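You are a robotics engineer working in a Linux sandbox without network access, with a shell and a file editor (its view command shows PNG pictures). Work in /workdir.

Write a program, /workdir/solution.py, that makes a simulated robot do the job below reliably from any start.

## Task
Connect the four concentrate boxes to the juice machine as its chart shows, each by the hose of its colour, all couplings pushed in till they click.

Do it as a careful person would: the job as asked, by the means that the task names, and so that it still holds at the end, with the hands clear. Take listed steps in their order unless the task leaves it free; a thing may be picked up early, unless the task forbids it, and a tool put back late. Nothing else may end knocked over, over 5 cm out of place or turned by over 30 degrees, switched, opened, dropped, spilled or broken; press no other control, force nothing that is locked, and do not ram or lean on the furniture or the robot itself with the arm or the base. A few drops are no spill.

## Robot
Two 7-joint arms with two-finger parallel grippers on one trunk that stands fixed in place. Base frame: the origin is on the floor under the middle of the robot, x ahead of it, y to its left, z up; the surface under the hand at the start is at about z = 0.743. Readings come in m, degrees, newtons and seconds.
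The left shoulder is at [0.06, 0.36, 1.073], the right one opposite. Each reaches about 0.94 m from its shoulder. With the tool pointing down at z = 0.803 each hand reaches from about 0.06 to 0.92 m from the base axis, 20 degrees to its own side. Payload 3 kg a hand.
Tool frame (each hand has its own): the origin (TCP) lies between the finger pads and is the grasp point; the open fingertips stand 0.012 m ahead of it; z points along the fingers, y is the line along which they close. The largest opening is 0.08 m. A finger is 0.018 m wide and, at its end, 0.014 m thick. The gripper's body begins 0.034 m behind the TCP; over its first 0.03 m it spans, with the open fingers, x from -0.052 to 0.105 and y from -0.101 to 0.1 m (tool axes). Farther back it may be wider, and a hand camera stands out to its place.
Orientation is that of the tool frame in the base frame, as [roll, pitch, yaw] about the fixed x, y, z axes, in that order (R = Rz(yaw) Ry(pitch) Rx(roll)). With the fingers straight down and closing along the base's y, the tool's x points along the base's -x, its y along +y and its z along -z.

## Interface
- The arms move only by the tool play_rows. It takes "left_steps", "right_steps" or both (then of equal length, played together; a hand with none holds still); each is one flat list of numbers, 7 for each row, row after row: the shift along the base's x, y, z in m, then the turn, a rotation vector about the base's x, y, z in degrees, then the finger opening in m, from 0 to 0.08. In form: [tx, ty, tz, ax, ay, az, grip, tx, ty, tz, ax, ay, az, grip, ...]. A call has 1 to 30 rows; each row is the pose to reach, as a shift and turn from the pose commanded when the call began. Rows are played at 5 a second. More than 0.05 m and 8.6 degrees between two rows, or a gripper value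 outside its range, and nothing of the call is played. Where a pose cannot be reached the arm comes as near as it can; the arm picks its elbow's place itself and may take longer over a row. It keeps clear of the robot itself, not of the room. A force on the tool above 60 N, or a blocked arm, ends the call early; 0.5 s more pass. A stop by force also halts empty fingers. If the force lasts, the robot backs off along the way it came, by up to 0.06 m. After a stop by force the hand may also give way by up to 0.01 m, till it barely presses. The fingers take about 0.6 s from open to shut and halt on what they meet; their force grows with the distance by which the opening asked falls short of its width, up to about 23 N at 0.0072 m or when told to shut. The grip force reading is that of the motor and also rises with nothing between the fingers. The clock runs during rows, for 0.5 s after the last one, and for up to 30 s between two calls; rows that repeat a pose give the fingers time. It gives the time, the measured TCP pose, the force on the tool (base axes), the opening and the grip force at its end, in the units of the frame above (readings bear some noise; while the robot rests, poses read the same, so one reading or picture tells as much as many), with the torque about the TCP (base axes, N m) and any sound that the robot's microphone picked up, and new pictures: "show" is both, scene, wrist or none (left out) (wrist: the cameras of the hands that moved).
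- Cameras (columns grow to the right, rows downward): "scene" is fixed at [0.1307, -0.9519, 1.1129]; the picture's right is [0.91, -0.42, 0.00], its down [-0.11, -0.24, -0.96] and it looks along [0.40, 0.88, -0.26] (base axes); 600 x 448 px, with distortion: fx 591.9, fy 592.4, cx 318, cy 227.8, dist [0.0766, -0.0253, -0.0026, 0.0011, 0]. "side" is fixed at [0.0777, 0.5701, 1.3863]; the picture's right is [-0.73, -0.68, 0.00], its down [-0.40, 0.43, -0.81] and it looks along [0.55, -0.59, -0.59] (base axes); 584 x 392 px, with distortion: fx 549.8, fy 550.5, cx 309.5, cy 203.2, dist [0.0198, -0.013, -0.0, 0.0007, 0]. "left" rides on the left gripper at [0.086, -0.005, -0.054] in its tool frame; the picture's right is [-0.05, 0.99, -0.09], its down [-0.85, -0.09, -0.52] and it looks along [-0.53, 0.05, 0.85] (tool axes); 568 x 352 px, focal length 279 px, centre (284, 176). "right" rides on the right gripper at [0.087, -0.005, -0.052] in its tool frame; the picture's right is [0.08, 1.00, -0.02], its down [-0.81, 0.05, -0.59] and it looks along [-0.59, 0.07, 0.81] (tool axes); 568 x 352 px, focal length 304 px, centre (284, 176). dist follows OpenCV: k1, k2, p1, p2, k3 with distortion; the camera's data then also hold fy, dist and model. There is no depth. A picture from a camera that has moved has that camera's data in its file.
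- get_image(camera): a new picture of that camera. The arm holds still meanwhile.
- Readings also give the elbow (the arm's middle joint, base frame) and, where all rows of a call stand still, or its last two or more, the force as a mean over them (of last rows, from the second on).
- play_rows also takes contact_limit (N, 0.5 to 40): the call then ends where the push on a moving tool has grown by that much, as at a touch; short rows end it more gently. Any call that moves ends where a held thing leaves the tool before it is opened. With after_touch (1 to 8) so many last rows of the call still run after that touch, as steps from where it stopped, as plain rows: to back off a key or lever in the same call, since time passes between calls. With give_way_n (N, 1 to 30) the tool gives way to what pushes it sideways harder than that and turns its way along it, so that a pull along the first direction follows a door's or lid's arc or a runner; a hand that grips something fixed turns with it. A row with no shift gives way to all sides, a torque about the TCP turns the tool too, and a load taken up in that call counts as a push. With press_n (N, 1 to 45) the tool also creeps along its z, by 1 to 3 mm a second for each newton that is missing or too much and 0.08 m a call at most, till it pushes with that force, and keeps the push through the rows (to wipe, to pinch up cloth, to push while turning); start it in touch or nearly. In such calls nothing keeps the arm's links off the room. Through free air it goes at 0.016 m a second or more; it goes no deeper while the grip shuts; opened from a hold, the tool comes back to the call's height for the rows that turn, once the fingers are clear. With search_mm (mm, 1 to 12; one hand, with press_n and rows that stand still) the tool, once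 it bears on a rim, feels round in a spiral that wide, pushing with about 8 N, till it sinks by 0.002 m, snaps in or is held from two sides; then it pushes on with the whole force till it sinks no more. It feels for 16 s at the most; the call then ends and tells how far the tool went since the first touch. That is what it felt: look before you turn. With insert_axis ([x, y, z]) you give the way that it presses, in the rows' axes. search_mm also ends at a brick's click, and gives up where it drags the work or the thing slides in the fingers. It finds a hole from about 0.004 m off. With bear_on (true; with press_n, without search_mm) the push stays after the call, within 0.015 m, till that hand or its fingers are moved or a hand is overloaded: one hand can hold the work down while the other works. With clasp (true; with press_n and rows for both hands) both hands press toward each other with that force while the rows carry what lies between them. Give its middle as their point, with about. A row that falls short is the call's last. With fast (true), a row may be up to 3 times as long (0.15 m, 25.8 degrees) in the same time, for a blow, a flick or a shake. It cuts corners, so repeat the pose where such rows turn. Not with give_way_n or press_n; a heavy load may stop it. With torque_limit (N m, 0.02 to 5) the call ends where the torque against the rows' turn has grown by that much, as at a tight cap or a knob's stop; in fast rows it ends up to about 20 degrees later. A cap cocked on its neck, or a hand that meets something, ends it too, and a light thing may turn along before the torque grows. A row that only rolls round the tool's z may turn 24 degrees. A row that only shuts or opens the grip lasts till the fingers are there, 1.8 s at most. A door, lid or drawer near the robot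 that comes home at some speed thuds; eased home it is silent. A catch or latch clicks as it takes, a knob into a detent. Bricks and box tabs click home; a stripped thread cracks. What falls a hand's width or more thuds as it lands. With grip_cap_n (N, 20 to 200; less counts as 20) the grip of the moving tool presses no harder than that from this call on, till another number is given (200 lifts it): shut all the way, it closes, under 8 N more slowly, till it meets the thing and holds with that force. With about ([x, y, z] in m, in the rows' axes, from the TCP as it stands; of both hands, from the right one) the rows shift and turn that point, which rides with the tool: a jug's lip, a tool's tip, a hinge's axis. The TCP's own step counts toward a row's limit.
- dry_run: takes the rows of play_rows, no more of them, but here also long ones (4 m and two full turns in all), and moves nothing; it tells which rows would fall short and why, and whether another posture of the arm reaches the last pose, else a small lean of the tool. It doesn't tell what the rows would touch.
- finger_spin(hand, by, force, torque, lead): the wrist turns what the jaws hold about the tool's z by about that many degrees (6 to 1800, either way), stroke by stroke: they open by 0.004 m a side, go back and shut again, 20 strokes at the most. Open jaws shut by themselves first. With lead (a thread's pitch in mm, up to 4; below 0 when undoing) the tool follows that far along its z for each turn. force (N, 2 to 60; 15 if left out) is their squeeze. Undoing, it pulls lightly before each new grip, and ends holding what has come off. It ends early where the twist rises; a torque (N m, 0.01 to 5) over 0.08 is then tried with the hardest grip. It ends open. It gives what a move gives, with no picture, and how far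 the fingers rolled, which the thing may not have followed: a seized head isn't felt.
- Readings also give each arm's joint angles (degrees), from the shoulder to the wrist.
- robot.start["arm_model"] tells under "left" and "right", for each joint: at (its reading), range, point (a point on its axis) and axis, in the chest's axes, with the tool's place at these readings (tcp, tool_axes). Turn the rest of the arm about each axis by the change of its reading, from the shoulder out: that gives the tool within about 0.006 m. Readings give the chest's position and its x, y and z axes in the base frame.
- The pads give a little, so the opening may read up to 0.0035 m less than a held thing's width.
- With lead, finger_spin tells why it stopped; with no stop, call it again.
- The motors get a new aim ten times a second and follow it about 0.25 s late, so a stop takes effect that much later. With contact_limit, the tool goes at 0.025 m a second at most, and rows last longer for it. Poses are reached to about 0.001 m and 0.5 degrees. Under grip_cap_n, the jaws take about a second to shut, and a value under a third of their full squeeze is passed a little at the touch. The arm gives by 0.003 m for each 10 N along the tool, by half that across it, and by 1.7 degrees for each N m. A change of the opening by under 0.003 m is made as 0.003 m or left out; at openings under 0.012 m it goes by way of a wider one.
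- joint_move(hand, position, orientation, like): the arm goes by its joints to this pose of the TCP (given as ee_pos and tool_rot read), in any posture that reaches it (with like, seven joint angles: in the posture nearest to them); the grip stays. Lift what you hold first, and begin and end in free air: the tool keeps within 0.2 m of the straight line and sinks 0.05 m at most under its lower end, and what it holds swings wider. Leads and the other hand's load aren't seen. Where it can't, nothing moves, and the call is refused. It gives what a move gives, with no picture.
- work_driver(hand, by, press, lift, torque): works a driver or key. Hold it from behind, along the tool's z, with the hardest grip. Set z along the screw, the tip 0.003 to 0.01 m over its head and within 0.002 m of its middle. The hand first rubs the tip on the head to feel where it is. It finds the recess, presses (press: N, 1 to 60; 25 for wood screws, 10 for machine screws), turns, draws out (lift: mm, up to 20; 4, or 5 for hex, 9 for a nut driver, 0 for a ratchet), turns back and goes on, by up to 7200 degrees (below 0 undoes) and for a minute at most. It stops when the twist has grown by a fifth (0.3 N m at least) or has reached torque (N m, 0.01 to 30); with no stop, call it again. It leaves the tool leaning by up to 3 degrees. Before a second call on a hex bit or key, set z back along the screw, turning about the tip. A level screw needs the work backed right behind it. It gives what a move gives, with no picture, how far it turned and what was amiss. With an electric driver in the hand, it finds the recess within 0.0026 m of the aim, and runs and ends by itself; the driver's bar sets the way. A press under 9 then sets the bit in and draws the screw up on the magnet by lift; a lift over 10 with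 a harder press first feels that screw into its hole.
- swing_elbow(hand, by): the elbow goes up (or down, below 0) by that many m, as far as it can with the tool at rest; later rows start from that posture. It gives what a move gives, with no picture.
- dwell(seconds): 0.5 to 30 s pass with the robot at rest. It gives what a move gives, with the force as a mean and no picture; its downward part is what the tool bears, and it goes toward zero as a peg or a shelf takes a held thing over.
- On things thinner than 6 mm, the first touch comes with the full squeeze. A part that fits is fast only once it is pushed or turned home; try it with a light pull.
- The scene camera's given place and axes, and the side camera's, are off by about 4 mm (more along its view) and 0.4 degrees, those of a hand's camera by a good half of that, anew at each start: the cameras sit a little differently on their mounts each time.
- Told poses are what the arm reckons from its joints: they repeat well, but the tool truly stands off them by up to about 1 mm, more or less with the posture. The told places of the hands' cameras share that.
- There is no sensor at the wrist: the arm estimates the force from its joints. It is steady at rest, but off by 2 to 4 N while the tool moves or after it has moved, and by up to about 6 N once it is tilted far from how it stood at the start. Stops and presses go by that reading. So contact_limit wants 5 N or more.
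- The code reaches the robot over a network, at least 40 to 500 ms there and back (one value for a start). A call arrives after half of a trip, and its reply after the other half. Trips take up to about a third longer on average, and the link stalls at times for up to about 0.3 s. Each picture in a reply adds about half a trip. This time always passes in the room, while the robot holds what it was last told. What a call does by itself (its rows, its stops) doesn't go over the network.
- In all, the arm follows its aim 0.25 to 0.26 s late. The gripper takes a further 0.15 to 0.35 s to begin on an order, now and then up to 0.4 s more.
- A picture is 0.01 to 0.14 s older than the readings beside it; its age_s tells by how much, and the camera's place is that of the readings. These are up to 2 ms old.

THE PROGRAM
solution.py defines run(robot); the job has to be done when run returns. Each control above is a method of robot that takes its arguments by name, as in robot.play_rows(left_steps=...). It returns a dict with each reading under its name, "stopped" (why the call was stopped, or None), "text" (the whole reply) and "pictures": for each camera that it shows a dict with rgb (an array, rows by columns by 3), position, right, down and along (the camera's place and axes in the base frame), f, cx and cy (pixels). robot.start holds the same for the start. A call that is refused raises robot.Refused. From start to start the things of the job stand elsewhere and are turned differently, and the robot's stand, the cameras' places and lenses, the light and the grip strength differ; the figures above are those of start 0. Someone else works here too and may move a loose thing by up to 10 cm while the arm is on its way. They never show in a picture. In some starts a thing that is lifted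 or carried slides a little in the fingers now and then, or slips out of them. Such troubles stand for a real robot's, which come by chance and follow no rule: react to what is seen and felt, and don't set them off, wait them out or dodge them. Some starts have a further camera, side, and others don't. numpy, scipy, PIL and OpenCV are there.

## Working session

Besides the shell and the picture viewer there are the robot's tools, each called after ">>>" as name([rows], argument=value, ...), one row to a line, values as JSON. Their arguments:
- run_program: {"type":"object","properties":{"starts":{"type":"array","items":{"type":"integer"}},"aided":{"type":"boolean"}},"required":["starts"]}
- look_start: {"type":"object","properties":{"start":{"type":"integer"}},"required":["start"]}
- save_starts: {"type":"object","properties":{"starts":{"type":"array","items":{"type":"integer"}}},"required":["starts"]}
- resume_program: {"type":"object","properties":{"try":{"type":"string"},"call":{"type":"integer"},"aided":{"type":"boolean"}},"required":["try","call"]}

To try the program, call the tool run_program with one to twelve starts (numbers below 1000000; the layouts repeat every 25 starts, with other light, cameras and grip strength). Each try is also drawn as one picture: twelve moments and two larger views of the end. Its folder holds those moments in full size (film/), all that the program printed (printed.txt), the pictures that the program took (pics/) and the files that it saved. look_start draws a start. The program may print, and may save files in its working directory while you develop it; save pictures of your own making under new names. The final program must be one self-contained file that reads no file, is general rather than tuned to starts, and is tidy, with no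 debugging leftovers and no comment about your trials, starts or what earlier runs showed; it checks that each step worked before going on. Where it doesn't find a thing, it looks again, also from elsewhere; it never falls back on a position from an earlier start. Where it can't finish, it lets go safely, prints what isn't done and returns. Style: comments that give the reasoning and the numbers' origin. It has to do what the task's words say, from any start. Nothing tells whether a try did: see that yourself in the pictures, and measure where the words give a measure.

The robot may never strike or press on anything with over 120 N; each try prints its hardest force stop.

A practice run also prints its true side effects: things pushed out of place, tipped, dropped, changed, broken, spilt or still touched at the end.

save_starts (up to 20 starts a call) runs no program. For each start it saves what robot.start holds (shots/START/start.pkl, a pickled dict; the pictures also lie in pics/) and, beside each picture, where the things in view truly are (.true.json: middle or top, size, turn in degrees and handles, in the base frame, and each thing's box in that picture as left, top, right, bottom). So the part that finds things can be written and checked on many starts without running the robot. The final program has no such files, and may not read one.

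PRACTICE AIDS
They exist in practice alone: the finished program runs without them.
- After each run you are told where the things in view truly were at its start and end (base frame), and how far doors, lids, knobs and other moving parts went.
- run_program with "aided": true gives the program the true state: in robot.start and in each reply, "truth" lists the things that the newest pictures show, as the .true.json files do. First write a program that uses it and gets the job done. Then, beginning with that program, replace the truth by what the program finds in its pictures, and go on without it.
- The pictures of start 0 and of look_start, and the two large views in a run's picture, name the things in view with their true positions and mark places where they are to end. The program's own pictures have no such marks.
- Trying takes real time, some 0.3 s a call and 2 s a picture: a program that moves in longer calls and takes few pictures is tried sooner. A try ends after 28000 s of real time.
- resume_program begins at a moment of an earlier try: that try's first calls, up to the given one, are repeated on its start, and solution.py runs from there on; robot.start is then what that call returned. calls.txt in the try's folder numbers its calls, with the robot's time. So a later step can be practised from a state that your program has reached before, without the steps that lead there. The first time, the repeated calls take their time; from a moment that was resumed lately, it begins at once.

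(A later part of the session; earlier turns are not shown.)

```bash
cd /workdir && wc -l src/* && cat src/a_head.py src/c_move.py
```

```text
  107 src/a_head.py
  253 src/b_see.py
  162 src/c_move.py
  182 src/d_push.py
   32 src/dev_tail.py
  224 src/e_bench.py
  120 src/f_grip.py
  198 src/g_job.py
 1278 total
"""Connect four concentrate boxes to the juice machine, each by the hose of its colour."""
import contextlib
import itertools
from dataclasses import dataclass

import cv2
import numpy as np
from scipy import ndimage
from scipy.spatial.transform import Rotation

UP = np.array([0.0, 0.0, 1.0])
HANDS = {"left": 1, "right": -1}  # the sign of y on each hand's side
COLOURS = ("orange", "yellow", "green", "purple")  # by rising hue

# Sizes of the parts in m, by triangulation from the hand cameras and by touch.
BOX_DEPTH, BOX_WIDTH, BOX_HEIGHT = 0.16, 0.105, 0.188
HOLE_HEIGHT = 0.05  # of ports and box sockets alike
HEX_LENGTH, HEX_WIDTH, NIPPLE_LENGTH = 0.030, 0.018, 0.016
HOSE_LENGTH, HOSE_WIDTH = 0.52, 0.007

# Once the machine is found, everything is reckoned in its frame: the origin lies on the table
# under the middle of the port block's face, x leads into the machine and y to the left.
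PORT_Y = (0.087, 0.029, -0.029, -0.087)  # ports 1 to 4
ROW_Z = (0.325, 0.271, 0.217, 0.163)  # chart rows 1 to 4
CHART_X = 0.049
RAIL_X, RAIL_END_Y = 0.162, 0.46  # the fixed rail behind the boxes
FOOT_X, FOOT_END_Y = 0.141, 0.178  # the machine's bolted feet stand out in front of it
EDGE_X, EDGE_Y = -0.333, 0.6  # the table's front and side edges
# Outlines on the table are rectangles: x, y, heading, half length, half width.
CABINET = np.array([0.249, 0, 0, 0.2, 0.154])
PORT_BLOCK = np.array([0.025, 0, 0, 0.025, 0.124])


# ---------------------------------------------------------------------------------- geometry

def direction(heading):
    """The level unit vector at a heading in degrees, or at each of many."""
    angle = np.radians(heading)
    return np.stack([np.cos(angle), np.sin(angle), np.zeros_like(angle)], -1)


def heading_of(vector):
    return np.degrees(np.arctan2(vector[..., 1], vector[..., 0]))


def wrap(angle, period=360):
    return (angle + period / 2) % period - period / 2


def steps(low, high, step):
    """From low to high, both included."""
    return np.arange(low, high + step / 2, step)


def ramp(value, low, high):
    return np.clip((value - low) / (high - low), 0, 1)


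@dataclass
class Frame:
    """An upright frame: a place and a heading in degrees."""
    origin: np.ndarray
    heading: float = 0.0

    @property
    def axes(self):
        return np.array([direction(self.heading), direction(self.heading + 90), UP])

    def world(self, points):
        return self.origin + np.asarray(points) @ self.axes

    def local(self, points):
        return (np.asarray(points) - self.origin) @ self.axes.T


def grid(x, y, z):
    """All points with these coordinates; two ranges and one number make a plane."""
    return np.squeeze(np.stack(np.meshgrid(x, y, z, indexing="ij"), -1))


def rectangle(place, heading, back, front, half_width):
    """The outline that reaches from back to front of a place along a heading; also for arrays."""
    middle = place[..., :2] + direction(heading)[..., :2] * (front + back) / 2
    parts = (middle[..., 0], middle[..., 1], heading, (front - back) / 2, half_width)
    return np.stack(np.broadcast_arrays(*parts), -1)


def box_outline(place, heading):
    return rectangle(place, heading, -BOX_DEPTH / 2, BOX_DEPTH / 2, BOX_WIDTH / 2)


def gap(outlines, obstacles):
    """The gap from each outline to the nearest obstacle, along the best separating axis; below 0
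    where they overlap."""
    def beyond_sides(one, other):
        x, y, heading, length, width = np.moveaxis(one, -1, 0)
        dx, dy = other[..., 0] - x, other[..., 1] - y
        own, turn = np.radians(heading), np.radians(other[..., 2] - heading)
        cos, sin = np.abs(np.cos(turn)), np.abs(np.sin(turn))
        return np.maximum(
            np.abs(dx * np.cos(own) + dy * np.sin(own)) - length - other[..., 3] * cos - other[..., 4] * sin,
            np.abs(dy * np.cos(own) - dx * np.sin(own)) - width - other[..., 3] * sin - other[..., 4] * cos)

    return np.min([np.maximum(beyond_sides(outlines, obstacle), beyond_sides(obstacle, outlines))
                   for obstacle in obstacles], 0)


# ------------------------------------------------------------------------------------ moving

FINGERS_DOWN = Rotation.from_euler("y", 180, degrees=True)


@dataclass
class Pose:
    """A tool pose. The fingers point down and lean by tilt toward the heading, by roll to its
    left; they close across the heading, and the camera trails behind."""
    at: np.ndarray
    heading: float
    tilt: float = 0.0
    roll: float = 0.0

    @property
    def rotation(self):
        angles = [self.heading, -self.tilt, self.roll]
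        return Rotation.from_euler("ZYX", angles, degrees=True) * FINGERS_DOWN

    def shifted(self, by):
        return Pose(self.at + by, self.heading, self.tilt, self.roll)

    def at_height(self, z):
        return self.shifted((z - self.at[2]) * UP)

    def upright(self, z):
        """With the fingers straight down and the hand over the same ground. The arm travels and
        turns like this: a leaning hand takes the wrist through its straight pose, where it flips."""
        return Pose(self.at - self.tilt / 1000 * direction(self.heading), self.heading).at_height(z)

    def way_to(self, goal, step):
        """Poses up to the goal, at most step m and 8 degrees apart (a row may turn 8.6)."""
        start, end = (np.array([*pose.at, pose.heading, pose.tilt, pose.roll]) for pose in (self, goal))
        change = end - start
        turn = np.hypot(abs(change[3]) + abs(change[5]), change[4])
        count = int(max(np.linalg.norm(change[:3]) / step, turn / 8)) + 1
        return [Pose(row[:3], *row[3:]) for row in np.linspace(start, end, count + 1)[1:]]


def camera_pose(place, heading, tilt):
    """The tool pose that puts the hand's camera at a place."""
    pose = Pose(np.asarray(place), heading, tilt)
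    return pose.shifted(-pose.rotation.apply([0.086, -0.005, -0.053]))


def hand_room(at, heading, tilt, obstacles):
    """How far a low hand stays off some obstacles. Its outline from above was found by touch: the
    wide body, a lug in front of it and the camera behind; higher up, the wrist leans out further."""
    parts = (rectangle(at, heading, -0.035 - tilt / 900, 0.03 - tilt / 1100, 0.102),
             rectangle(at, heading, 0, 0.053 - tilt / 1000, 0.025),
             rectangle(at, heading, -0.12 - tilt / 1000, -0.03, 0.048))
    wrist = rectangle(at, heading, -0.07 - tilt / 220, -tilt / 600, 0.07)
    return np.min([gap(part, obstacles) for part in parts] + [gap(wrist, [CABINET])], 0)


class Arms:
    """The robot, moved by poses in a frame, with its latest readings."""

    def __init__(self, robot):
        self.robot, self.last = robot, robot.start
        self.model = robot.start["arm_model"]
        self.frame = Frame(np.zeros(3))
        self.opening = dict.fromkeys(HANDS, 0.08)
        self.clicks = 0

    def pose(self, hand):
        rotation = Rotation.from_euler("xyz", self.last[f"{hand}_tool_rot"], degrees=True)
        heading, pitch, roll = (rotation * FINGERS_DOWN.inv()).as_euler("ZYX", degrees=True)
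        at = self.frame.local(self.last[f"{hand}_ee_pos"])
        return Pose(at, self.unwound(hand, at, heading - self.frame.heading), -pitch, roll)

    def gap(self, hand):
        return self.last[f"{hand}_finger_gap"]

    def force(self, hand):
        return self.frame.axes @ self.last[f"{hand}_force"]

    def shoulder(self, hand):
        return self.frame.local(np.add(self.last["chest position"], self.model[hand]["point"][0]))

    def easy_heading(self, hand, at):
        """The heading at which the wrist's last joint is in mid range: with the fingers down, that
        joint reads the heading less the bearing from the shoulder, mirrored on the right."""
        return HANDS[hand] * np.mean(self.model[hand]["range"][-1]) + heading_of(at - self.shoulder(hand))

    def unwound(self, hand, at, heading):
        """The same heading, as the number that the wrist gets to without passing its limit."""
        easy = self.easy_heading(hand, at)
        return easy + wrap(heading - easy)

    def reserve(self, hand, at, heading, tilt):
        """How far inside the arm's reach poses lie, in m; a degree of the wrist counts as 1 mm.
        The lengths and angles are those of the arm's model, with the elbow up."""
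        lean = np.radians(tilt)
        flange = at - 0.207 * (np.sin(lean) * direction(heading) - np.cos(lean) * UP)
        twist = np.abs(wrap(heading - self.easy_heading(hand, flange)))
        span = flange - self.shoulder(hand)
        outward = np.arctan(np.tan(lean) * np.cos(np.radians(heading - heading_of(span))))
        ahead = np.hypot(span[..., 0], span[..., 1]) - 0.088 * np.cos(outward)
        down = 0.088 * np.sin(outward) - span[..., 2]
        stretch = np.hypot(ahead, down)  # to the wrist, by an upper arm of 0.327 and a forearm of 0.393
        slope = np.arctan2(down, ahead) + np.arccos(np.minimum(1, (stretch + 0.0475 / stretch) / 0.786))
        bend = np.degrees(slope + outward) + 12 - 90  # backward, from the forearm's axis
        return np.min([0.703 - stretch, stretch - 0.22, (152 - twist) / 1000, (28 - bend) / 1000], 0)

    def play(self, paths, step=0.045, hold=0, **options):
        """Take each hand through its poses, then rest for hold rows. False if one fell short."""
        rows = {}
        for hand, path in paths.items():
            rows[hand] = [self.pose(hand)]
            for goal in path:
                goal = Pose(goal.at, self.unwound(hand, goal.at, goal.heading), goal.tilt, goal.roll)
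                rows[hand] += rows[hand][-1].way_to(goal, step)
        count = max(map(len, rows.values())) + hold
        # 20 rows a call keep its whole turn under the 180 degrees that a rotation vector can tell.
        for first in range(1, count, 20):
            call = {}
            for hand, poses in rows.items():
                poses = poses + poses[-1:] * (count - len(poses))
                start = poses[first - 1]
                call[f"{hand}_steps"] = [
                    float(number) for pose in poses[first:first + 20] for number in (
                        *(pose.at - start.at) @ self.frame.axes,
                        *(pose.rotation * start.rotation.inv()).as_rotvec(degrees=True) @ self.frame.axes,
                        self.opening[hand])]
            self.last = self.robot.play_rows(**call, **options)
            trace_call(self, paths, options, first + 20 >= count)  #dev
            self.clicks += any("heard" in line and "snap" in line for line in self.last["text"].splitlines())
            if self.last["stopped"] or "out of reach" in self.last["text"]:
                return False
        return True

    def move(self, hand, *path, **options):
        return self.play({hand: path}, **options)

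    def feel(self, hand, *path):
        """Move slowly, as is due among things, and stop at a touch or a taut hose."""
        return self.move(hand, *path, step=0.02, contact_limit=11)

    def grip(self, hand, opening):
        self.opening[hand] = opening
        self.move(hand, hold=1)

    def untwist(self, hand, pose):
        """Rows let the upper arm and forearm drift about their own axes, in the end to their limits.
        In free air, take up a pose with a posture like the one at the start."""
        twists = np.take(self.last[f"{hand}_joint angles"], [2, 4])
        miss = np.linalg.norm(self.pose(hand).at - pose.at)
        if (np.abs(twists).max() > 25 or miss > 0.01) and miss < 0.15:
            rotation = Pose(pose.at, pose.heading + self.frame.heading, pose.tilt).rotation
            with contextlib.suppress(self.robot.Refused):
                self.last = self.robot.joint_move(
                    hand=hand, position=self.frame.world(pose.at).tolist(),
                    orientation=rotation.as_euler("xyz", degrees=True).tolist(), like=self.model[hand]["at"])
            log('  untwist', hand, twists); trace_call(self, {hand: [pose]}, {})  #dev

    def picture(self, hand):
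        reply = self.robot.get_image(camera=hand)
        trace_picture(self, hand, reply)  #dev
        return reply["pictures"][hand]
```

```bash
cd /workdir && cat src/d_push.py src/e_bench.py
```

```text
# ------------------------------------------------------------------- planning pushes on boxes
# A box slides at 8 to 17 N and a coupling takes up to 20 N to click, so each box has to stand
# square against the rail. It is too wide to grip; the shut fingertips push it there.

# Tilt and height of the pushing tool: low, or else with the gripper's body above the boxes and
# only the fingers beside them. Any but the lowest push could tip a box over its long edge.
PUSH_STYLES = ((42, 0.08), (42, 0.11), (25, 0.178), (8, 0.172))
PUSH_STEP = 0.005
FRICTION_RADIUS = 0.095  # a box bears on its corners
LONGEST_SPAN = 0.44  # from port to socket; the hose is 0.52 m long and needs two bends


@dataclass
class Push:
    colour: str
    hand: str
    opening: float
    path: list  # of tool poses, from 17 mm (twice the cameras' error) before the first touch on
    result: Frame
    effort: float


def slot_limits(port):
    """Between which y a box has the rail behind it and is in reach of its hose."""
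    return np.clip(PORT_Y[port] + np.array([-1, 1]) * LONGEST_SPAN, 0.025 - RAIL_END_Y, RAIL_END_Y - 0.025)


def dot(a, b):
    return (a * b).sum(-1)


def cross(a, b):
    return a[..., 0] * b[..., 1] - a[..., 1] * b[..., 0]


def turned(points, heading):
    return points[..., :1] * direction(heading) + points[..., 1:2] * direction(heading + 90)


def hind_corner(place, heading):
    """From a box's middle to the corner that meets the rail or a foot first, and the slack left there."""
    corners = np.array([BOX_DEPTH * direction(heading) + BOX_WIDTH * direction(heading + side) for side in (90, -90)]) / 2
    x, y, _ = np.moveaxis(place + corners, -1, 0)
    slack = np.where(np.abs(y) < FOOT_END_Y, FOOT_X, RAIL_X) - x
    return np.where((slack[0] < slack[1])[..., None], *corners), slack.min(0)


def is_backed(place, heading, turn=2, play=0.005):
    """Whether a box stands square against the rail or a foot."""
    return (np.abs(heading) < turn) & (hind_corner(place, heading)[1] < play)


def slide(box, contacts, forces):
    """Places and headings, step by step, of a box that is pushed slowly at each of some points in
    some direction (both in its own frame), and whether it still moves freely. It moves along the
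    sum of the forces and turns by their torque over the square of the friction radius."""
    place, heading = np.tile(box.origin, (len(forces), 1)), np.full(len(forces), float(box.heading))
    track, outward = [(place, heading, np.full(len(forces), True))], np.copysign(90, box.origin[1])
    for _ in range(44):
        force, arm = direction(heading + forces), turned(contacts, heading)
        spin = cross(arm, force) / FRICTION_RADIUS ** 2
        corner, slack = hind_corner(place, heading)
        # With that corner past the rail's end, the end meets the box's back, or nothing stops it.
        past = np.maximum(0, np.abs((place + corner)[:, 1]) - RAIL_END_Y + 0.012) * np.sign(place[:, 1])
        missed = past * heading > 0
        inset = (past * ~missed)[:, None] * direction(heading + 90)
        corner, on_rail = corner - inset, slack + inset[:, 0] < 0
        # Short of the rail, the inner rear corner may meet the machine's side.
        inner = (BOX_DEPTH * direction(heading) + BOX_WIDTH * direction(heading - outward)) / 2
        on_side = ~on_rail & (gap(rectangle(place + inner, 0, 0, 0, 0), [CABINET]) < 0.002)
        corner, facing = np.where(on_side[:, None], inner, corner), np.where(on_side, outward, 180)
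        # Either wall holds that corner still, or lets it slip with a friction of one half.
        lever, normal = np.cross(UP, corner) / FRICTION_RADIUS, direction(facing)
        speed = force + np.cross(UP, corner) * spin[:, None]
        holding = lever * (dot(lever, speed) / (1 + dot(lever, lever)))[:, None] - speed
        way = direction(facing + np.clip(wrap(heading_of(holding) - facing), -27, 27))
        size = -dot(speed, normal) / (dot(way, normal) + dot(lever, normal) * dot(lever, way))
        reaction = way * (np.maximum(size, 0) * (on_side | on_rail & ~missed))[:, None]
        shift, spin = force + reaction, spin + cross(corner, reaction) / FRICTION_RADIUS ** 2
        advance = np.linalg.norm(shift + np.cross(UP, arm) * spin[:, None], axis=1)
        free = (advance > 0.4) & ~(on_rail & missed & (speed[:, 0] > 0))
        scale = PUSH_STEP / np.maximum(advance, 0.4)
        place, heading = place + shift * scale[:, None], heading + np.degrees(spin * scale)
        track.append((place, heading, free))
    return map(np.array, zip(*track))


def work_left(colour, place, heading, others, ports):
    """About how many pushes a box still needs."""
    def slot(place, heading):  # pushed on its front, it slides to the rail and turns about its corner
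        corner, slack = hind_corner(place, heading)
        return (place + corner)[..., 1] + slack * np.sin(np.radians(heading)) + cross(corner, direction(heading))

    y = slot(place, heading)
    allowed = np.clip(np.copysign(np.maximum(np.abs(y), CABINET[4] + BOX_WIDTH / 2), y), *slot_limits(ports[colour]))
    astray = np.abs(y - allowed)
    done = is_backed(place, heading) & (astray < 0.005)
    for other in others:  # a box that still has to turn needs more room
        astray += np.maximum(0, BOX_WIDTH + np.abs(heading) / 3000 - np.abs(allowed - slot(other.origin, other.heading)))
    return np.where(done, 0, 1.5 + np.abs(heading) / 30 + astray / 0.03)


def good_pushes(arms, colour, boxes, ports, tried):
    """The most promising pushes on one box that keep box and hand clear of everything else."""
    faces, contacts, slants = [], [], []
    for face, share, slant in itertools.product((0, 90, -90), (-1, -0.5, 0, 0.5, 1), (-36, -18, 0, 18, 36)):
        depth, width = (BOX_DEPTH, BOX_WIDTH) if face % 180 == 0 else (BOX_WIDTH, BOX_DEPTH)
        contacts.append(turned(np.array([-depth / 2, share * (width / 2 - 0.018)]), face))
        faces.append(face)
        slants.append(slant)
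    faces, contacts, slants = np.array(faces), np.array(contacts), np.array(slants)
    place, heading, free = slide(boxes[colour], contacts, faces + slants)
    others = [box for name, box in boxes.items() if name != colour]
    obstacles = [box_outline(box.origin, box.heading) for box in others] + [CABINET]
    # Where there is no other way, a box may nudge its neighbour aside or glance off the machine.
    overlap = np.maximum.accumulate(np.maximum(0, 0.002 - gap(box_outline(place, heading), obstacles + [PORT_BLOCK])))
    # A slanted push would slip then.
    free &= (overlap < np.where(np.abs(slants) > 20, 0.003, 0.035)) & (np.abs(heading) < 85)
    free &= (np.abs(place[..., 1]) < np.maximum(EDGE_Y - 0.065, np.abs(place[0, :, 1]) + 0.001))
    touch, facing = place + turned(contacts, heading), heading + faces
    travel = PUSH_STEP * np.arange(len(place))[:, None]
    left = work_left(colour, place, heading, others, ports)
    hand = "left" if boxes[colour].origin[1] > 0 else "right"
    options = []
    for (tilt, height), skew in itertools.product(PUSH_STYLES, (-60, -30, 0, 30, 60)):
        # A skewed hand touches with one finger's outer corner; a low one spreads it out past the lug.
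        aim, opening = facing + skew, 0.04 if skew and height < 0.17 else 0.004
        at = touch - fingertip_lead(tilt) * direction(aim) + height * UP
        at += np.sign(skew) * (opening / 2 + 0.012) * direction(aim + 90)
        if height < 0.17:
            clear = hand_room(at, aim, tilt, obstacles + [box_outline(place, heading)] * (skew != 0)
                              + [PORT_BLOCK] * (height < 0.1)) > 0.006
        else:
            clear = gap(rectangle(at, aim, -0.03 - tilt / 2500, 0.012, 0.02), obstacles) > 0.006
        clear &= (hand_room(at, aim, tilt, [CABINET]) > 0.012) & ((height < 0.1) | (faces == 0))
        possible = np.logical_and.accumulate(free & clear & (arms.reserve(hand, at, aim, tilt) > 0))
        effort = 0.6 + 2 * travel + np.abs(slants) / 120 + abs(skew) / 300 + 5 * height + overlap / 0.025
        effort += sum(2.0 * (np.linalg.norm(at[0] - push.path[1].at, axis=1) < 0.01) for push in tried)
        # Pushes shorter than the cameras' error might not touch at all.
        total = np.where(possible & ((travel > 0.012) | (left == 0)), left + effort, np.inf)
        options += [(total[end, k], k, end, at, aim, tilt, opening, effort[end, k])
                    for k, end in enumerate(total.argmin(0)) if np.isfinite(total[end, k])]
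    pushes = {}
    for _, k, end, at, aim, tilt, opening, effort in sorted(options, key=lambda option: option[0]):
        # One push for each face and sense of turning keeps the choice varied.
        kind = (faces[k], np.round((heading[end, k] - heading[0, k]) / 15), np.round(place[end, k, 1] / 0.025))
        if kind not in pushes and len(pushes) < 16:
            path = [Pose(at[i, k], aim[i, k], tilt) for i in range(end + 1)]
            path.insert(0, path[0].shifted(-0.017 * direction(facing[0, k])))
            pushes[kind] = Push(colour, hand, opening, path, Frame(place[end, k], heading[end, k]), effort)
    return pushes.values()


def fingertip_lead(tilt):
    """How far the fingertips' front edge stands ahead of the TCP."""
    return 0.012 * np.sin(np.radians(tilt)) + 0.009 * np.cos(np.radians(tilt))


def plan_pushes(arms, boxes, movable, ports, tried):
    """A short series of pushes that backs the movable boxes, or gets nearest to it: a best-first search."""
    def plan(pushes, state):
        left = sum(work_left(colour, state[colour].origin, state[colour].heading,
                             [box for name, box in state.items() if name != colour], ports)
                   for colour in movable)
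        return 1.2 * left + sum(push.effort for push in pushes), left, pushes, state

    def cell(state):
        return tuple(np.round([[*state[colour].origin / 0.02, state[colour].heading / 10] for colour in movable]).flat)

    queue, visited = [plan([], boxes)], {}
    while queue and len(visited) < 80:
        queue.sort(key=lambda entry: entry[0])
        cost, left, pushes, state = queue.pop(0)
        if left == 0:
            return pushes
        if cell(state) not in visited:
            visited[cell(state)] = (cost if pushes else np.inf, pushes)
            queue += [plan(pushes + [push], {**state, colour: push.result})
                      for colour in movable for push in good_pushes(arms, colour, state, ports, tried)]
    return min(visited.values(), key=lambda entry: entry[0])[1]


# ---------------------------------------------------------------------- looking at the table

# When a look fails, the next one is taken from this much elsewhere.
VIEW_SHIFTS = np.array([[0, 0, 0], [-0.04, 0.08, 0.06], [0.03, -0.08, 0.04]])
TRAVEL_HEIGHT = 0.25  # the tilted hand clears the boxes


class Unfinished(Exception):
    """The job can't be taken any further."""


@dataclass(frozen=True)
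class End:
    """One end of a hose, named for where it belongs: at the "machine" or at its "box"."""
    colour: str
    goal: str

    @property
    def other(self):
        return End(self.colour, "box" if self.goal == "machine" else "machine")


ENDS = [End(colour, goal) for colour in COLOURS for goal in ("machine", "box")]


class Bench:
    """What is known of the things on the table, and the looks that tell it."""

    def __init__(self, arms):
        self.arms = arms
        self.casts = dict.fromkeys(HANDS, 1.0)
        self.ports, self.boxes = {}, {}  # by colour
        self.loose = {}  # the frames of the couplings that lie about, by end
        self.clicked = set()  # the ends that were heard to go home
        self.plugged = set()  # those of them that are still seen there
        self.views = []  # of the hoses as they now lie

    def hole(self, end):
        """The frame of the port or socket for an end; x leads into it."""
        if end.goal == "machine":
            return Frame(np.array([0, PORT_Y[self.ports[end.colour]], HOLE_HEIGHT]))
        box = self.boxes[end.colour]
        return Frame(box.world([-BOX_DEPTH / 2, 0, HOLE_HEIGHT]), box.heading)

    def place_box(self, colour, socket):
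        self.boxes[colour] = Frame(socket.world([BOX_DEPTH / 2, 0, 0]) * [1, 1, 0], socket.heading)
        NOTE['boxes'] = {c: (b.origin, b.heading) for c, b in self.boxes.items()}  #dev

    def side(self, end):
        """1 for the end that belongs on its hose's left, -1 for the other."""
        return np.sign(self.hole(end).origin[1] - self.hole(end.other).origin[1])

    def obstacles(self):
        """The outlines of all that a low hand has to keep off."""
        stubs = [rectangle(hole.origin, hole.heading, -0.042, 0, 0.011) for hole in map(self.hole, self.plugged)]
        return [CABINET, PORT_BLOCK] + stubs + [box_outline(box.origin, box.heading) for box in self.boxes.values()]

    def view(self, hand):
        return View(self.arms.picture(hand), self.arms.frame, self.casts[hand])

    def overview(self, tilt, shift):
        """A view of each half of the table from above its front edge."""
        self.arms.opening = dict.fromkeys(HANDS, 0.08)
        poses = {hand: camera_pose(shift + [-0.36, 0.27 * side, 0.5], 0, tilt) for hand, side in HANDS.items()}
        self.arms.play({hand: [pose] for hand, pose in poses.items()})
        for hand, pose in poses.items():
            self.arms.untwist(hand, pose)
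        return [self.view(hand) for hand in HANDS]

    def locate_machine(self):
        """Find the machine, take up its frame and read its chart."""
        for shift in VIEW_SHIFTS:
            self.arms.frame = base = Frame(np.zeros(3))
            self.arms.play({hand: [Pose(shift + [0.45, 0.24 * side, 1.15], -22 * side, 38)]
                            for hand, side in HANDS.items()})
            pictures = {hand: self.arms.picture(hand) for hand in HANDS}
            machine = find_machine([View(picture, base) for picture in pictures.values()])
            log('machine', machine); NOTE['machine'] = machine and (machine.origin, machine.heading)  #dev
            if machine is None:
                continue
            self.arms.frame, self.casts = machine, dict.fromkeys(HANDS, 1.0)
            self.casts = dict(zip(HANDS, map(colour_cast, self.overview(-7, shift))))
            self.ports = read_chart([View(pictures[hand], machine, self.casts[hand]) for hand in HANDS])
            log('ports', self.ports); NOTE['casts'] = self.casts  #dev
            if self.ports:
                return
        raise Unfinished("the machine's chart can't be read")

    def locate_boxes(self):
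        for shift in VIEW_SHIFTS:
            boxes = find_boxes(self.overview(17, shift))
            if boxes:
                self.boxes = boxes
                NOTE['boxes'] = {c: (b.origin, b.heading) for c, b in boxes.items()}  #dev
                return
        raise Unfinished("the four boxes can't be made out")

    def add_view(self, view):
        """Keep a view of the hoses, without the colours of the chart and the boxes."""
        view.blank(grid([0.045, 0.4], [-0.16, 0.16], [0.05, 0.44]))
        for box in self.boxes.values():
            view.blank(box.world(grid([-0.084, 0.084], [-0.056, 0.056], [0.015, 0.195])))
        self.views.append(view)

    def locate_couplings(self, shift):
        views = self.overview(-7, shift)
        self.plugged = {end for end in self.clicked if is_filled(views, end.colour, self.hole(end))}
        if self.plugged != self.clicked: log('NOTE unseen', self.clicked - self.plugged)  #dev
        self.views, self.loose = [], {}
        for view in views:
            self.add_view(view)
        for colour in COLOURS:
            ends = sorted((end for end in ENDS if end.colour == colour and end not in self.plugged), key=self.side)
            fits = [(score, coupling) for view, side in zip(self.views, HANDS.values()) if ends
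                    for score, coupling in fit_couplings(view, colour, np.array([-0.13, 0.28 * side, HEX_WIDTH / 2]),
                                                         steps(0, 345, 15), 0.24, 0.32, 0.002)
                    if not self.is_plugged(view, coupling)]
            found = [coupling for _, coupling in distinct(fits, 0.04)[:len(ends)]]
            if ends: log('couplings', colour, ['%.2f %.3f %.3f %d' % (s, *c.origin[:2], wrap(c.heading)) for s, c in distinct(fits, 0.04)[:3]])  #dev
            for coupling in found:
                rest = [other.origin for other in found if other is not coupling]
                far = rest[0] if rest else trace_hose(self.views, colour, coupling)[-1]
                self.loose[ends[-1] if coupling.origin[1] > far[1] else ends[0]] = coupling

    def is_plugged(self, view, coupling):
        """Whether what seems to lie on the table is a plugged coupling higher up on the same ray."""
        ray = view.position - coupling.origin
        raised = coupling.origin + ray * (HOLE_HEIGHT - coupling.origin[2]) / ray[2]
        return any(np.linalg.norm(self.hole(end).world([-HEX_LENGTH / 2, 0, 0]) - raised) < 0.022
                   for end in self.plugged)

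    def look_at_socket(self, hand, end):
        """Correct a box's place by its socket, seen from straight ahead. False if it isn't there."""
        hole = self.hole(end)
        self.arms.opening[hand] = 0.08
        self.approach(hand, Pose(hole.world([-0.17, 0, 0]), hole.heading))
        NOTE['hole'] = (hole.origin, hole.heading, end.colour)  #dev
        socket = find_socket(self.view(hand), hole)
        NOTE.pop('hole')  #dev
        if socket:
            self.place_box(end.colour, socket)
        return socket is not None

    def look_closer(self, hand, end, pose):
        """Look down on where an end is to be gripped. False if its coupling is no longer there."""
        self.arms.opening[hand] = 0.08
        self.approach(hand, pose)
        self.add_view(self.view(hand))
        view, coupling = self.views[-1], self.loose[end]
        if view.distance(coupling.world(grid([-0.03, 0.03], [-0.01, 0.01], 0))).max() > 1:
            return True
        fits = list(fit_couplings(view, end.colour, coupling.origin, coupling.heading + steps(-24, 24, 3), 0.02, 0.02, 0.001))
        log('closer', end, ['%.2f %.3f %.3f %d' % (s, *c.origin[:2], wrap(c.heading)) for s, c in fits])  #dev
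        self.loose[end] = best_of(fits)
        return bool(fits)

    def approach(self, hand, pose):
        """Bring a hand over a pose, from the front so as to miss the machine; the other one makes room."""
        other, = HANDS.keys() - {hand}
        aside = Pose(self.arms.frame.local([0.4, 0.55 * HANDS[other], 1.2]), 0)
        return self.arms.play({hand: way_out(pose)[:0:-1], other: [aside]})

    def descend(self, hand, pose):
        return self.approach(hand, pose) and self.arms.feel(hand, way_out(pose)[0], pose)

    def withdraw(self, hand):
        self.arms.move(hand, *way_out(self.arms.pose(hand)), step=0.025)


def way_out(pose):
    """Upright, then straight up, then forward far enough to pass the machine."""
    over = pose.upright(TRAVEL_HEIGHT)
    return [pose.upright(min(pose.at[2] + 0.07, TRAVEL_HEIGHT)), over, over.shifted(min(0, -0.12 - over.at[0]) * direction(0))]


# --------------------------------------------------------------------------- backing the boxes

def is_ready(bench, colour):
    """Whether a box may stay as it is: backed within the cameras' error, in reach of its hose, and
    square enough to leave the hand room at all holes near it."""
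    box, (low, high) = bench.boxes[colour], slot_limits(bench.ports[colour])
    poses = [plug_pose(hole, NIPPLE_LENGTH) for hole in map(bench.hole, set(ENDS) - bench.plugged)]
    roomy = all(hand_room(pose.at, pose.heading, pose.tilt, bench.obstacles()) > 0.004
                for pose in poses if abs(pose.at[1] - box.origin[1]) < 0.19)
    return (is_backed(box.origin, box.heading, 14 if roomy else 3.5, 0.015)
            and all(low - 0.014 < y < high + 0.014 for _, y, _ in box.world(grid([-0.08, 0.08], 0, 0))))


def do_push(bench, push):
    arms, hand, path = bench.arms, push.hand, push.path
    arms.opening[hand] = push.opening
    if bench.descend(hand, path[0]):
        # The arm gives under the load, and a chattering box stops a call early: so the push goes
        # on for as long as it gets further. 28 N is more than any box's friction.
        for _ in range(10):
            before = arms.pose(hand).at
            rest = path[np.argmin([np.linalg.norm(pose.at - before) for pose in path]):]
            arms.move(hand, *rest[1:-1:3], rest[-1], contact_limit=max(28 - np.linalg.norm(arms.force(hand)), 8))
            if min(np.linalg.norm(arms.pose(hand).at - place) for place in (before, path[-1].at)) < 0.003:
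                break
        here = arms.pose(hand)
        arms.move(hand, here.shifted(turned(path[0].at - path[1].at, here.heading - path[0].heading)), step=0.006)
    bench.withdraw(hand)


def back_boxes(bench, tried):
    """Find the boxes and push those that need it against the rail, with a new look after a push on each side."""
    while True:
        bench.locate_boxes()
        plans = []
        for side in HANDS.values():
            movable = [colour for colour, box in bench.boxes.items()
                       if box.origin[1] * side > 0 and End(colour, "box") not in bench.plugged
                       and not is_ready(bench, colour) and sum(push.colour == colour for push in tried) < 9]
            if movable:
                plans.append(plan_pushes(bench.arms, bench.boxes, movable, bench.ports, tried))
                log('plan', ' ; '.join('%s z%d%s n%d > %.3f %.3f %.0f' % (p.colour, 100 * p.path[0].at[2], '*' * (p.opening > .02), len(p.path), *p.result.origin[:2], p.result.heading) for p in plans[-1]))  #dev
        if not any(plans):
            return
        for plan in filter(None, plans):
            do_push(bench, plan[0])
            tried.append(plan[0])
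```

```bash
cd /workdir && cat src/f_grip.py src/g_job.py
```

```text
# ------------------------------------------------------------------------------ planning grips

# Leaning by 30 degrees, on the hexagon's rear 11 mm and with the fingertips just off the table,
# the gripper's lug stays 10 mm short of the face when the coupling is home.
PLUG_TILT, PLUG_GRIP = 30, np.array([-0.018, 0, 0.0065])


@dataclass
class Grip:
    hand: str
    pose: Pose
    opening: float
    set_down: Pose = None  # only for a grip that moves an end to where it can be taken for plugging
    lift: float = 0.0


def plug_pose(hole, depth, y=0.0, z=0.0):
    """The tool pose that holds a coupling's nipple so deep in a hole."""
    return Pose(hole.world(PLUG_GRIP + [depth - NIPPLE_LENGTH - HEX_LENGTH / 2, y, z]), hole.heading, PLUG_TILT)


def tightness(bench, hand, at, heading, tilt):
    """From 0 to 1 as poses come within 3 cm of an obstacle or of the arm's limits; inf beyond."""
    margin = np.minimum(hand_room(at, heading, tilt, bench.obstacles()) - 0.006, bench.arms.reserve(hand, at, heading, tilt))
    return np.where(margin > 0, ramp(margin, 0.03, 0), np.inf)


def clutter(bench, colour, at, heading, half_length, half_width):
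    """How many cm of hose of other colours lie in a rectangle round each place."""
    patch = grid(steps(-half_length, half_length, 0.003), steps(-half_width, half_width, 0.003), 0).reshape(-1, 3)
    points = at[:, None] * [1, 1, 0] + turned(patch, heading[:, None]) + HOSE_WIDTH * UP
    paint = ramp(paint_at(bench.views, set(COLOURS) - {colour}, points), 0.15, 0.6)
    return 100 * paint.sum(1) * 0.003 ** 2 / HOSE_WIDTH


def plug_trouble(bench, end, hand, place, heading, spare=0.0):
    """How awkward it is to plug couplings that lie so; above 1 it won't do."""
    arms, hole, side = bench.arms, bench.hole(end), bench.side(end)
    at = place + turned(PLUG_GRIP, heading) + PLUG_GRIP[2] * UP
    # Turning the coupling the other way round to its hole would put a loop into the hose.
    no_loop = np.abs(side * arms.unwound(hand, at, heading) - 90) < 180
    reached = arms.reserve(hand, hole.world([-0.02, 0, 0]), hole.heading, PLUG_TILT) > 0
    trouble = 0.5 * tightness(bench, hand, at, heading, PLUG_TILT) + 2 * ramp(at[:, 0], EDGE_X + spare + 0.001, EDGE_X)
    trouble += clutter(bench, end.colour, place, heading, 0.024 + spare / 3, 0.031 + spare / 3)
    return np.where(no_loop & reached, trouble, np.inf)


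def plug_grip(bench, end):
    """The grip that takes an end straight to its hole, or None."""
    coupling = bench.loose[end]
    midway = (coupling.origin + bench.hole(end).origin) / 2
    for hand in sorted(HANDS, key=lambda hand: np.linalg.norm(bench.arms.shoulder(hand) - midway)):
        if plug_trouble(bench, end, hand, coupling.origin[None], np.array([coupling.heading])) < 1:
            return Grip(hand, Pose(coupling.world(PLUG_GRIP), coupling.heading, PLUG_TILT), 0.034)
    return None


def fingertip_drop(tilt):
    """How far the fingertips reach below the TCP."""
    return 0.012 * np.cos(np.radians(tilt)) + 0.009 * np.sin(np.radians(tilt))


def holds(bench, end, hose):
    """Ways to take hold of an end, as (cost, index of the hose's point, skew, grip): by the hexagon
    or by the hose, also askew, since the closing fingers turn either into line."""
    index = np.array([0, *range(4, min(len(hose) - 2, 25), 2)])
    along = heading_of(hose[np.maximum(index - 1, 0)] - hose[index + 1])
    for hand, tilt, flip, skew in itertools.product(HANDS, (5, PLUG_TILT), (0, 180), (0, -20, 20, -40, 40)):
        heading, opening = along + flip + skew, 0.034 + abs(skew) / 1600
        at = hose[index] * [1, 1, 0] + (fingertip_drop(tilt) + 0.0005) * UP
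        beside = clutter(bench, end.colour, at, heading, 0.015, opening / 2 + 0.014)
        cost = tightness(bench, hand, at, heading, tilt) + abs(skew) / 50 + tilt / 100 + index / 8
        cost += np.minimum(beside, 3) * np.where(index, 1.5, 0.4)
        # The hexagon is tall enough to be gripped over the top of a hose that lies beside it.
        at[0, 2] += HOSE_WIDTH * (beside[0] > 0.3)
        for i in np.flatnonzero(np.isfinite(cost)):
            yield cost[i], index[i], skew, Grip(hand, Pose(at[i], heading[i], tilt), opening, lift=0.03 + index[i] / 200)


def resting_place(bench, end, hose, index, skew, grip):
    """The best pose in which to let go of a hold, and its cost. The end rides along with the hand,
    while the hose swings about a point 0.2 m further on and springs back from any bend or shove."""
    coupling, held, anchor = bench.loose[end], hose[index], hose[min(index + 20, len(hose) - 1)]
    shift = grid(steps(-0.2, 0.2, 0.015), steps(-0.16, 0.16, 0.02), 0).reshape(-1, 3)
    turn = wrap(heading_of(held + shift - anchor) - heading_of(held - anchor))
    place = held + shift + turned(coupling.origin - held, turn)
    at, heading = grip.pose.at + shift, grip.pose.heading - skew + turn
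    stretch = np.linalg.norm(held + shift - anchor, axis=1) - np.linalg.norm(held - anchor)
    cost = np.linalg.norm(shift, axis=1) / 0.2 + np.abs(stretch) / 0.1
    cost += tightness(bench, grip.hand, at, heading, grip.pose.tilt)
    start = bench.arms.unwound(grip.hand, grip.pose.at, grip.pose.heading)
    possible = np.isfinite(cost) & (np.abs(bench.arms.unwound(grip.hand, at, heading) - start) < 150)
    possible &= (np.abs(place[:, 1]) < EDGE_Y - 0.08) & (place[:, 0] > EDGE_X)
    if end.other in bench.plugged:
        possible &= np.linalg.norm(place - bench.hole(end.other).origin, axis=1) < HOSE_LENGTH
    if not possible.any():
        return np.inf, None
    cost = cost[possible] + 2 * np.min([plug_trouble(bench, end, hand, place[possible], coupling.heading + turn[possible], 0.045)
                                        for hand in HANDS], 0)
    return cost.min(), Pose(at[possible][cost.argmin()], heading[possible][cost.argmin()], grip.pose.tilt)


def freeing_grip(bench, end, tried):
    """A grip that moves an end to where it can be taken for plugging, or None. Holds like those
    tried before count as worse."""
    def doubt(pose):
        return sum(1.5 for old in tried if np.linalg.norm(old.at - pose.at) < 0.025)

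    hose = trace_hose(bench.views, end.colour, bench.loose[end])
    ranked = sorted(((cost + doubt(grip.pose), *rest, grip) for cost, *rest, grip in holds(bench, end, hose)),
                    key=lambda hold: hold[0])
    best, least = None, np.inf
    for cost, index, skew, grip in ranked[:4]:
        more, grip.set_down = resting_place(bench, end, hose, index, skew, grip)
        log('  hold %.2f + %.2f at %d skew %d of %d' % (cost, more, index, skew, len(hose)))  #dev
        if cost + more < least:
            best, least = grip, cost + more
    return best


# ------------------------------------------------------------------------------------- the job

def feel_table(bench):
    """Take the table's height by a light touch: grips need it to a millimetre, the cameras give three."""
    arms = bench.arms
    spots = grid(steps(-0.24, -0.12, 0.02), steps(-0.45, 0.45, 0.03), fingertip_drop(0)).reshape(-1, 3)
    headings = np.zeros(len(spots))
    cost = (tightness(bench, "left", spots, headings, 0) + np.abs(spots[:, 1] - 0.2)
            + clutter(bench, None, spots, headings, 0.03, 0.03))
    for spot in spots[np.argsort(cost)[:9:3]]:
        arms.opening["left"] = 0
        pose = Pose(spot, 0)
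        touched = (bench.descend("left", pose.shifted(0.012 * UP))
                   and not arms.move("left", pose.shifted(-0.012 * UP), step=0.0015, contact_limit=6))
        error = arms.pose("left").at[2] - spot[2]
        bench.withdraw("left")
        log('table', touched, error, arms.frame.origin[2] + error)  #dev
        if touched and abs(error) < 0.006:  # any more, and it was a hose
            arms.frame = Frame(arms.frame.origin + error * UP, arms.frame.heading)
            NOTE['machine'] = (arms.frame.origin, arms.frame.heading)  #dev
            return


def touch_down(arms, hand, pose):
    """The last of the way down, with a lighter touch; gives the distance that is left."""
    arms.move(hand, pose, step=0.003, contact_limit=7)
    return np.linalg.norm(arms.pose(hand).at - pose.at)


def holds_hexagon(arms, hand):
    return abs(arms.gap(hand) - HEX_WIDTH + 0.001) < 0.002  # the pads give by about 1 mm


def holds_any(arms, hand):
    return 0.002 < arms.gap(hand) < 0.03


def take(bench, grip):
    """Grip as planned. False if the fingers didn't get there or hold the wrong thing."""
    arms, hand = bench.arms, grip.hand
    arms.opening[hand] = grip.opening
    if not bench.descend(hand, grip.pose.shifted(0.025 * UP)):
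        return False
    if touch_down(arms, hand, grip.pose) > (0.009 if grip.set_down else 0.004):
        return False
    arms.grip(hand, 0)
    return (holds_any if grip.set_down else holds_hexagon)(arms, hand)


def set_down(arms, hand, pose, lift):
    """Carry what is held to a pose. If something stops that, it is put down where it is."""
    height = pose.at[2] + lift
    if not (holds_any(arms, hand) and arms.feel(hand, arms.pose(hand).upright(height), pose.upright(height))):
        pose = arms.pose(hand).at_height(pose.at[2] + HOSE_WIDTH)
    if holds_any(arms, hand) and arms.feel(hand, pose.shifted(0.025 * UP)):
        touch_down(arms, hand, pose)


def carry(arms, hand, hole):
    """Bring a held coupling before a hole, over the plugged ones; the hand turns only where its
    corners, 0.14 m out, miss the machine and the boxes."""
    held = arms.pose(hand)
    lifted, before = held.upright(0.1), plug_pose(hole, -0.03).upright(0.1)
    back = max(0, lifted.at[0] + 0.15) * ramp(abs(wrap(lifted.heading)), 15, 45)
    clear = lifted.shifted([-back, np.clip(before.at[1] - lifted.at[1], -back, back), 0])
    return arms.feel(hand, held.shifted(0.025 * UP), lifted, clear, before, plug_pose(hole, -0.02, 0, 0.01))


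def push_in(arms, hand, hole):
    """Feel for a hole with the held coupling and push it in. True once it has clicked."""
    clicks, inward = arms.clicks, direction(hole.heading)

    def press(force, **options):
        if arms.clicks == clicks:
            arms.move(hand, hold=11, press_n=force, insert_axis=list(inward @ arms.frame.axes), **options)
            log('  depth', hole.local(arms.pose(hand).at) - hole.local(plug_pose(hole, 0).at), arms.clicks > clicks)  #dev
        return arms.clicks > clicks

    def regrip(pose):
        arms.move(hand, arms.pose(hand).shifted(0.00025 * arms.force(hand)))
        arms.grip(hand, 0.026)
        arms.move(hand, pose, step=0.004)
        arms.grip(hand, 0)

    # The search finds a hole from 4 mm off.
    for y, z in ((0, 0), (0, 0.004), (0.005, 0), (-0.005, 0), (0, -0.004)):
        if not (holds_hexagon(arms, hand) and arms.feel(hand, plug_pose(hole, -0.015, y, z))):
            return False
        NOTE['near'] = (hole.origin, hole.heading); arms.picture(hand); NOTE.pop('near')  #dev
        arms.move(hand, plug_pose(hole, 0.025, y, z), step=0.003, contact_limit=7)
        # The first search may only slide a box home against the rail.
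        if press(18, search_mm=6) or press(18, search_mm=6):
            return True
        sunk = arms.pose(hand)
        if (sunk.at - plug_pose(hole, 0.005).at) @ inward > 0:
            # Any load from the side binds the nipple, so the hand gives way to it.
            if press(30, give_way_n=2) or press(42, give_way_n=2):
                return True
            # The coupling may have slid back between the fingers: push it from behind its hexagon.
            arms.picture(hand); log('NOTE regrip')  #dev
            regrip(sunk.shifted(-0.016 * inward))
            if holds_any(arms, hand) and press(42, give_way_n=2):
                return True
            regrip(sunk.shifted(-0.004 * inward))
        arms.move(hand, arms.pose(hand).shifted(-0.03 * inward), step=0.005)
    return False


def plug(bench, end, grip):
    """Plug a held end in, or else put it back."""
    arms, hand, hole = bench.arms, grip.hand, bench.hole(end)
    bench.clicked.discard(end)
    if not (carry(arms, hand, hole) and push_in(arms, hand, hole)):
        log('plug', end, 'NONE')  #dev
        set_down(arms, hand, grip.pose, 0.085)
        return False
    log('plug', end, 'CLICK')  #dev
    bench.clicked.add(end)
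    arms.move(hand, arms.pose(hand).shifted(0.00025 * arms.force(hand)))  # the arm has given by this much
    if end.goal == "box":
        moved = arms.pose(hand).at - plug_pose(hole, NIPPLE_LENGTH).at
        bench.place_box(end.colour, Frame(hole.origin + moved, hole.heading))
    return True


def next_move(bench, tried):
    """The end to work on next and the grip for it. A hose that is begun gets finished; otherwise the
    hindmost comes first, since plugged hoses would bar the way to it. Of its ends, the one that
    draws the hose after it comes before the one that would shove it."""
    def rank(end):
        hindmost = max(coupling.origin[0] for other, coupling in bench.loose.items() if other.colour == end.colour)
        shove = bench.side(end) * (bench.loose[end].origin - bench.hole(end).origin)[1]
        return len(tried[end]) // 3, end.other not in bench.plugged, -hindmost, not grips[end], shove

    grips = {end: plug_grip(bench, end) for end in bench.loose}
    for end in sorted(grips, key=rank):
        grip = grips[end] or freeing_grip(bench, end, tried[end])
        if grip:
            return end, grip
    return None, None


def work_on(bench, end, grip, tried):
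    """Take one end a step further, planned anew after a closer look. False if that went wrong."""
    if not bench.look_closer(grip.hand, end, grip.pose):
        tried.append(grip.pose)
        return False
    grip = plug_grip(bench, end) or freeing_grip(bench, end, tried) or grip
    log('GRIP', grip)  #dev
    tried.append(grip.pose)
    worked = take(bench, grip)
    if not worked: log('take failed')  #dev
    if worked and grip.set_down:
        set_down(bench.arms, grip.hand, grip.set_down, grip.lift)
    elif worked:
        worked = plug(bench, end, grip)
    bench.arms.grip(grip.hand, grip.opening)
    bench.withdraw(grip.hand)
    return worked


def connect_all(bench):
    pushes, tried = [], {end: [] for end in ENDS}
    shifts = itertools.cycle(VIEW_SHIFTS)
    shift, worked = next(shifts), False
    for turn in range(26):
        # Whatever went wrong, a box may have been moved.
        boxes_fresh = not worked
        if boxes_fresh:
            back_boxes(bench, pushes)
        bench.locate_couplings(shift)
        if len(bench.plugged) == len(ENDS):
            return
        if turn == 0:
            feel_table(bench)
        end, grip = next_move(bench, tried)
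        log('NEXT', end, grip)  #dev
        if end is None:
            shift, worked = next(shifts), False
            NOTE['idle'] = NOTE.get('idle', 0) + 1  #dev
            if NOTE['idle'] > 3: return  #dev
        else:
            hole_known = end.goal == "machine" or bench.look_at_socket(grip.hand, end) or boxes_fresh
            worked = hole_known and work_on(bench, end, grip, tried[end])


def run(robot):
    bench = Bench(Arms(robot))
    try:
        bench.locate_machine()
        connect_all(bench)
    except Unfinished as reason:
        print(f"Stopped: {reason}.")
    for end in ENDS:
        if end not in bench.plugged:
            print(f"Not done: the {end.colour} hose isn't connected to the {end.goal}.")
```

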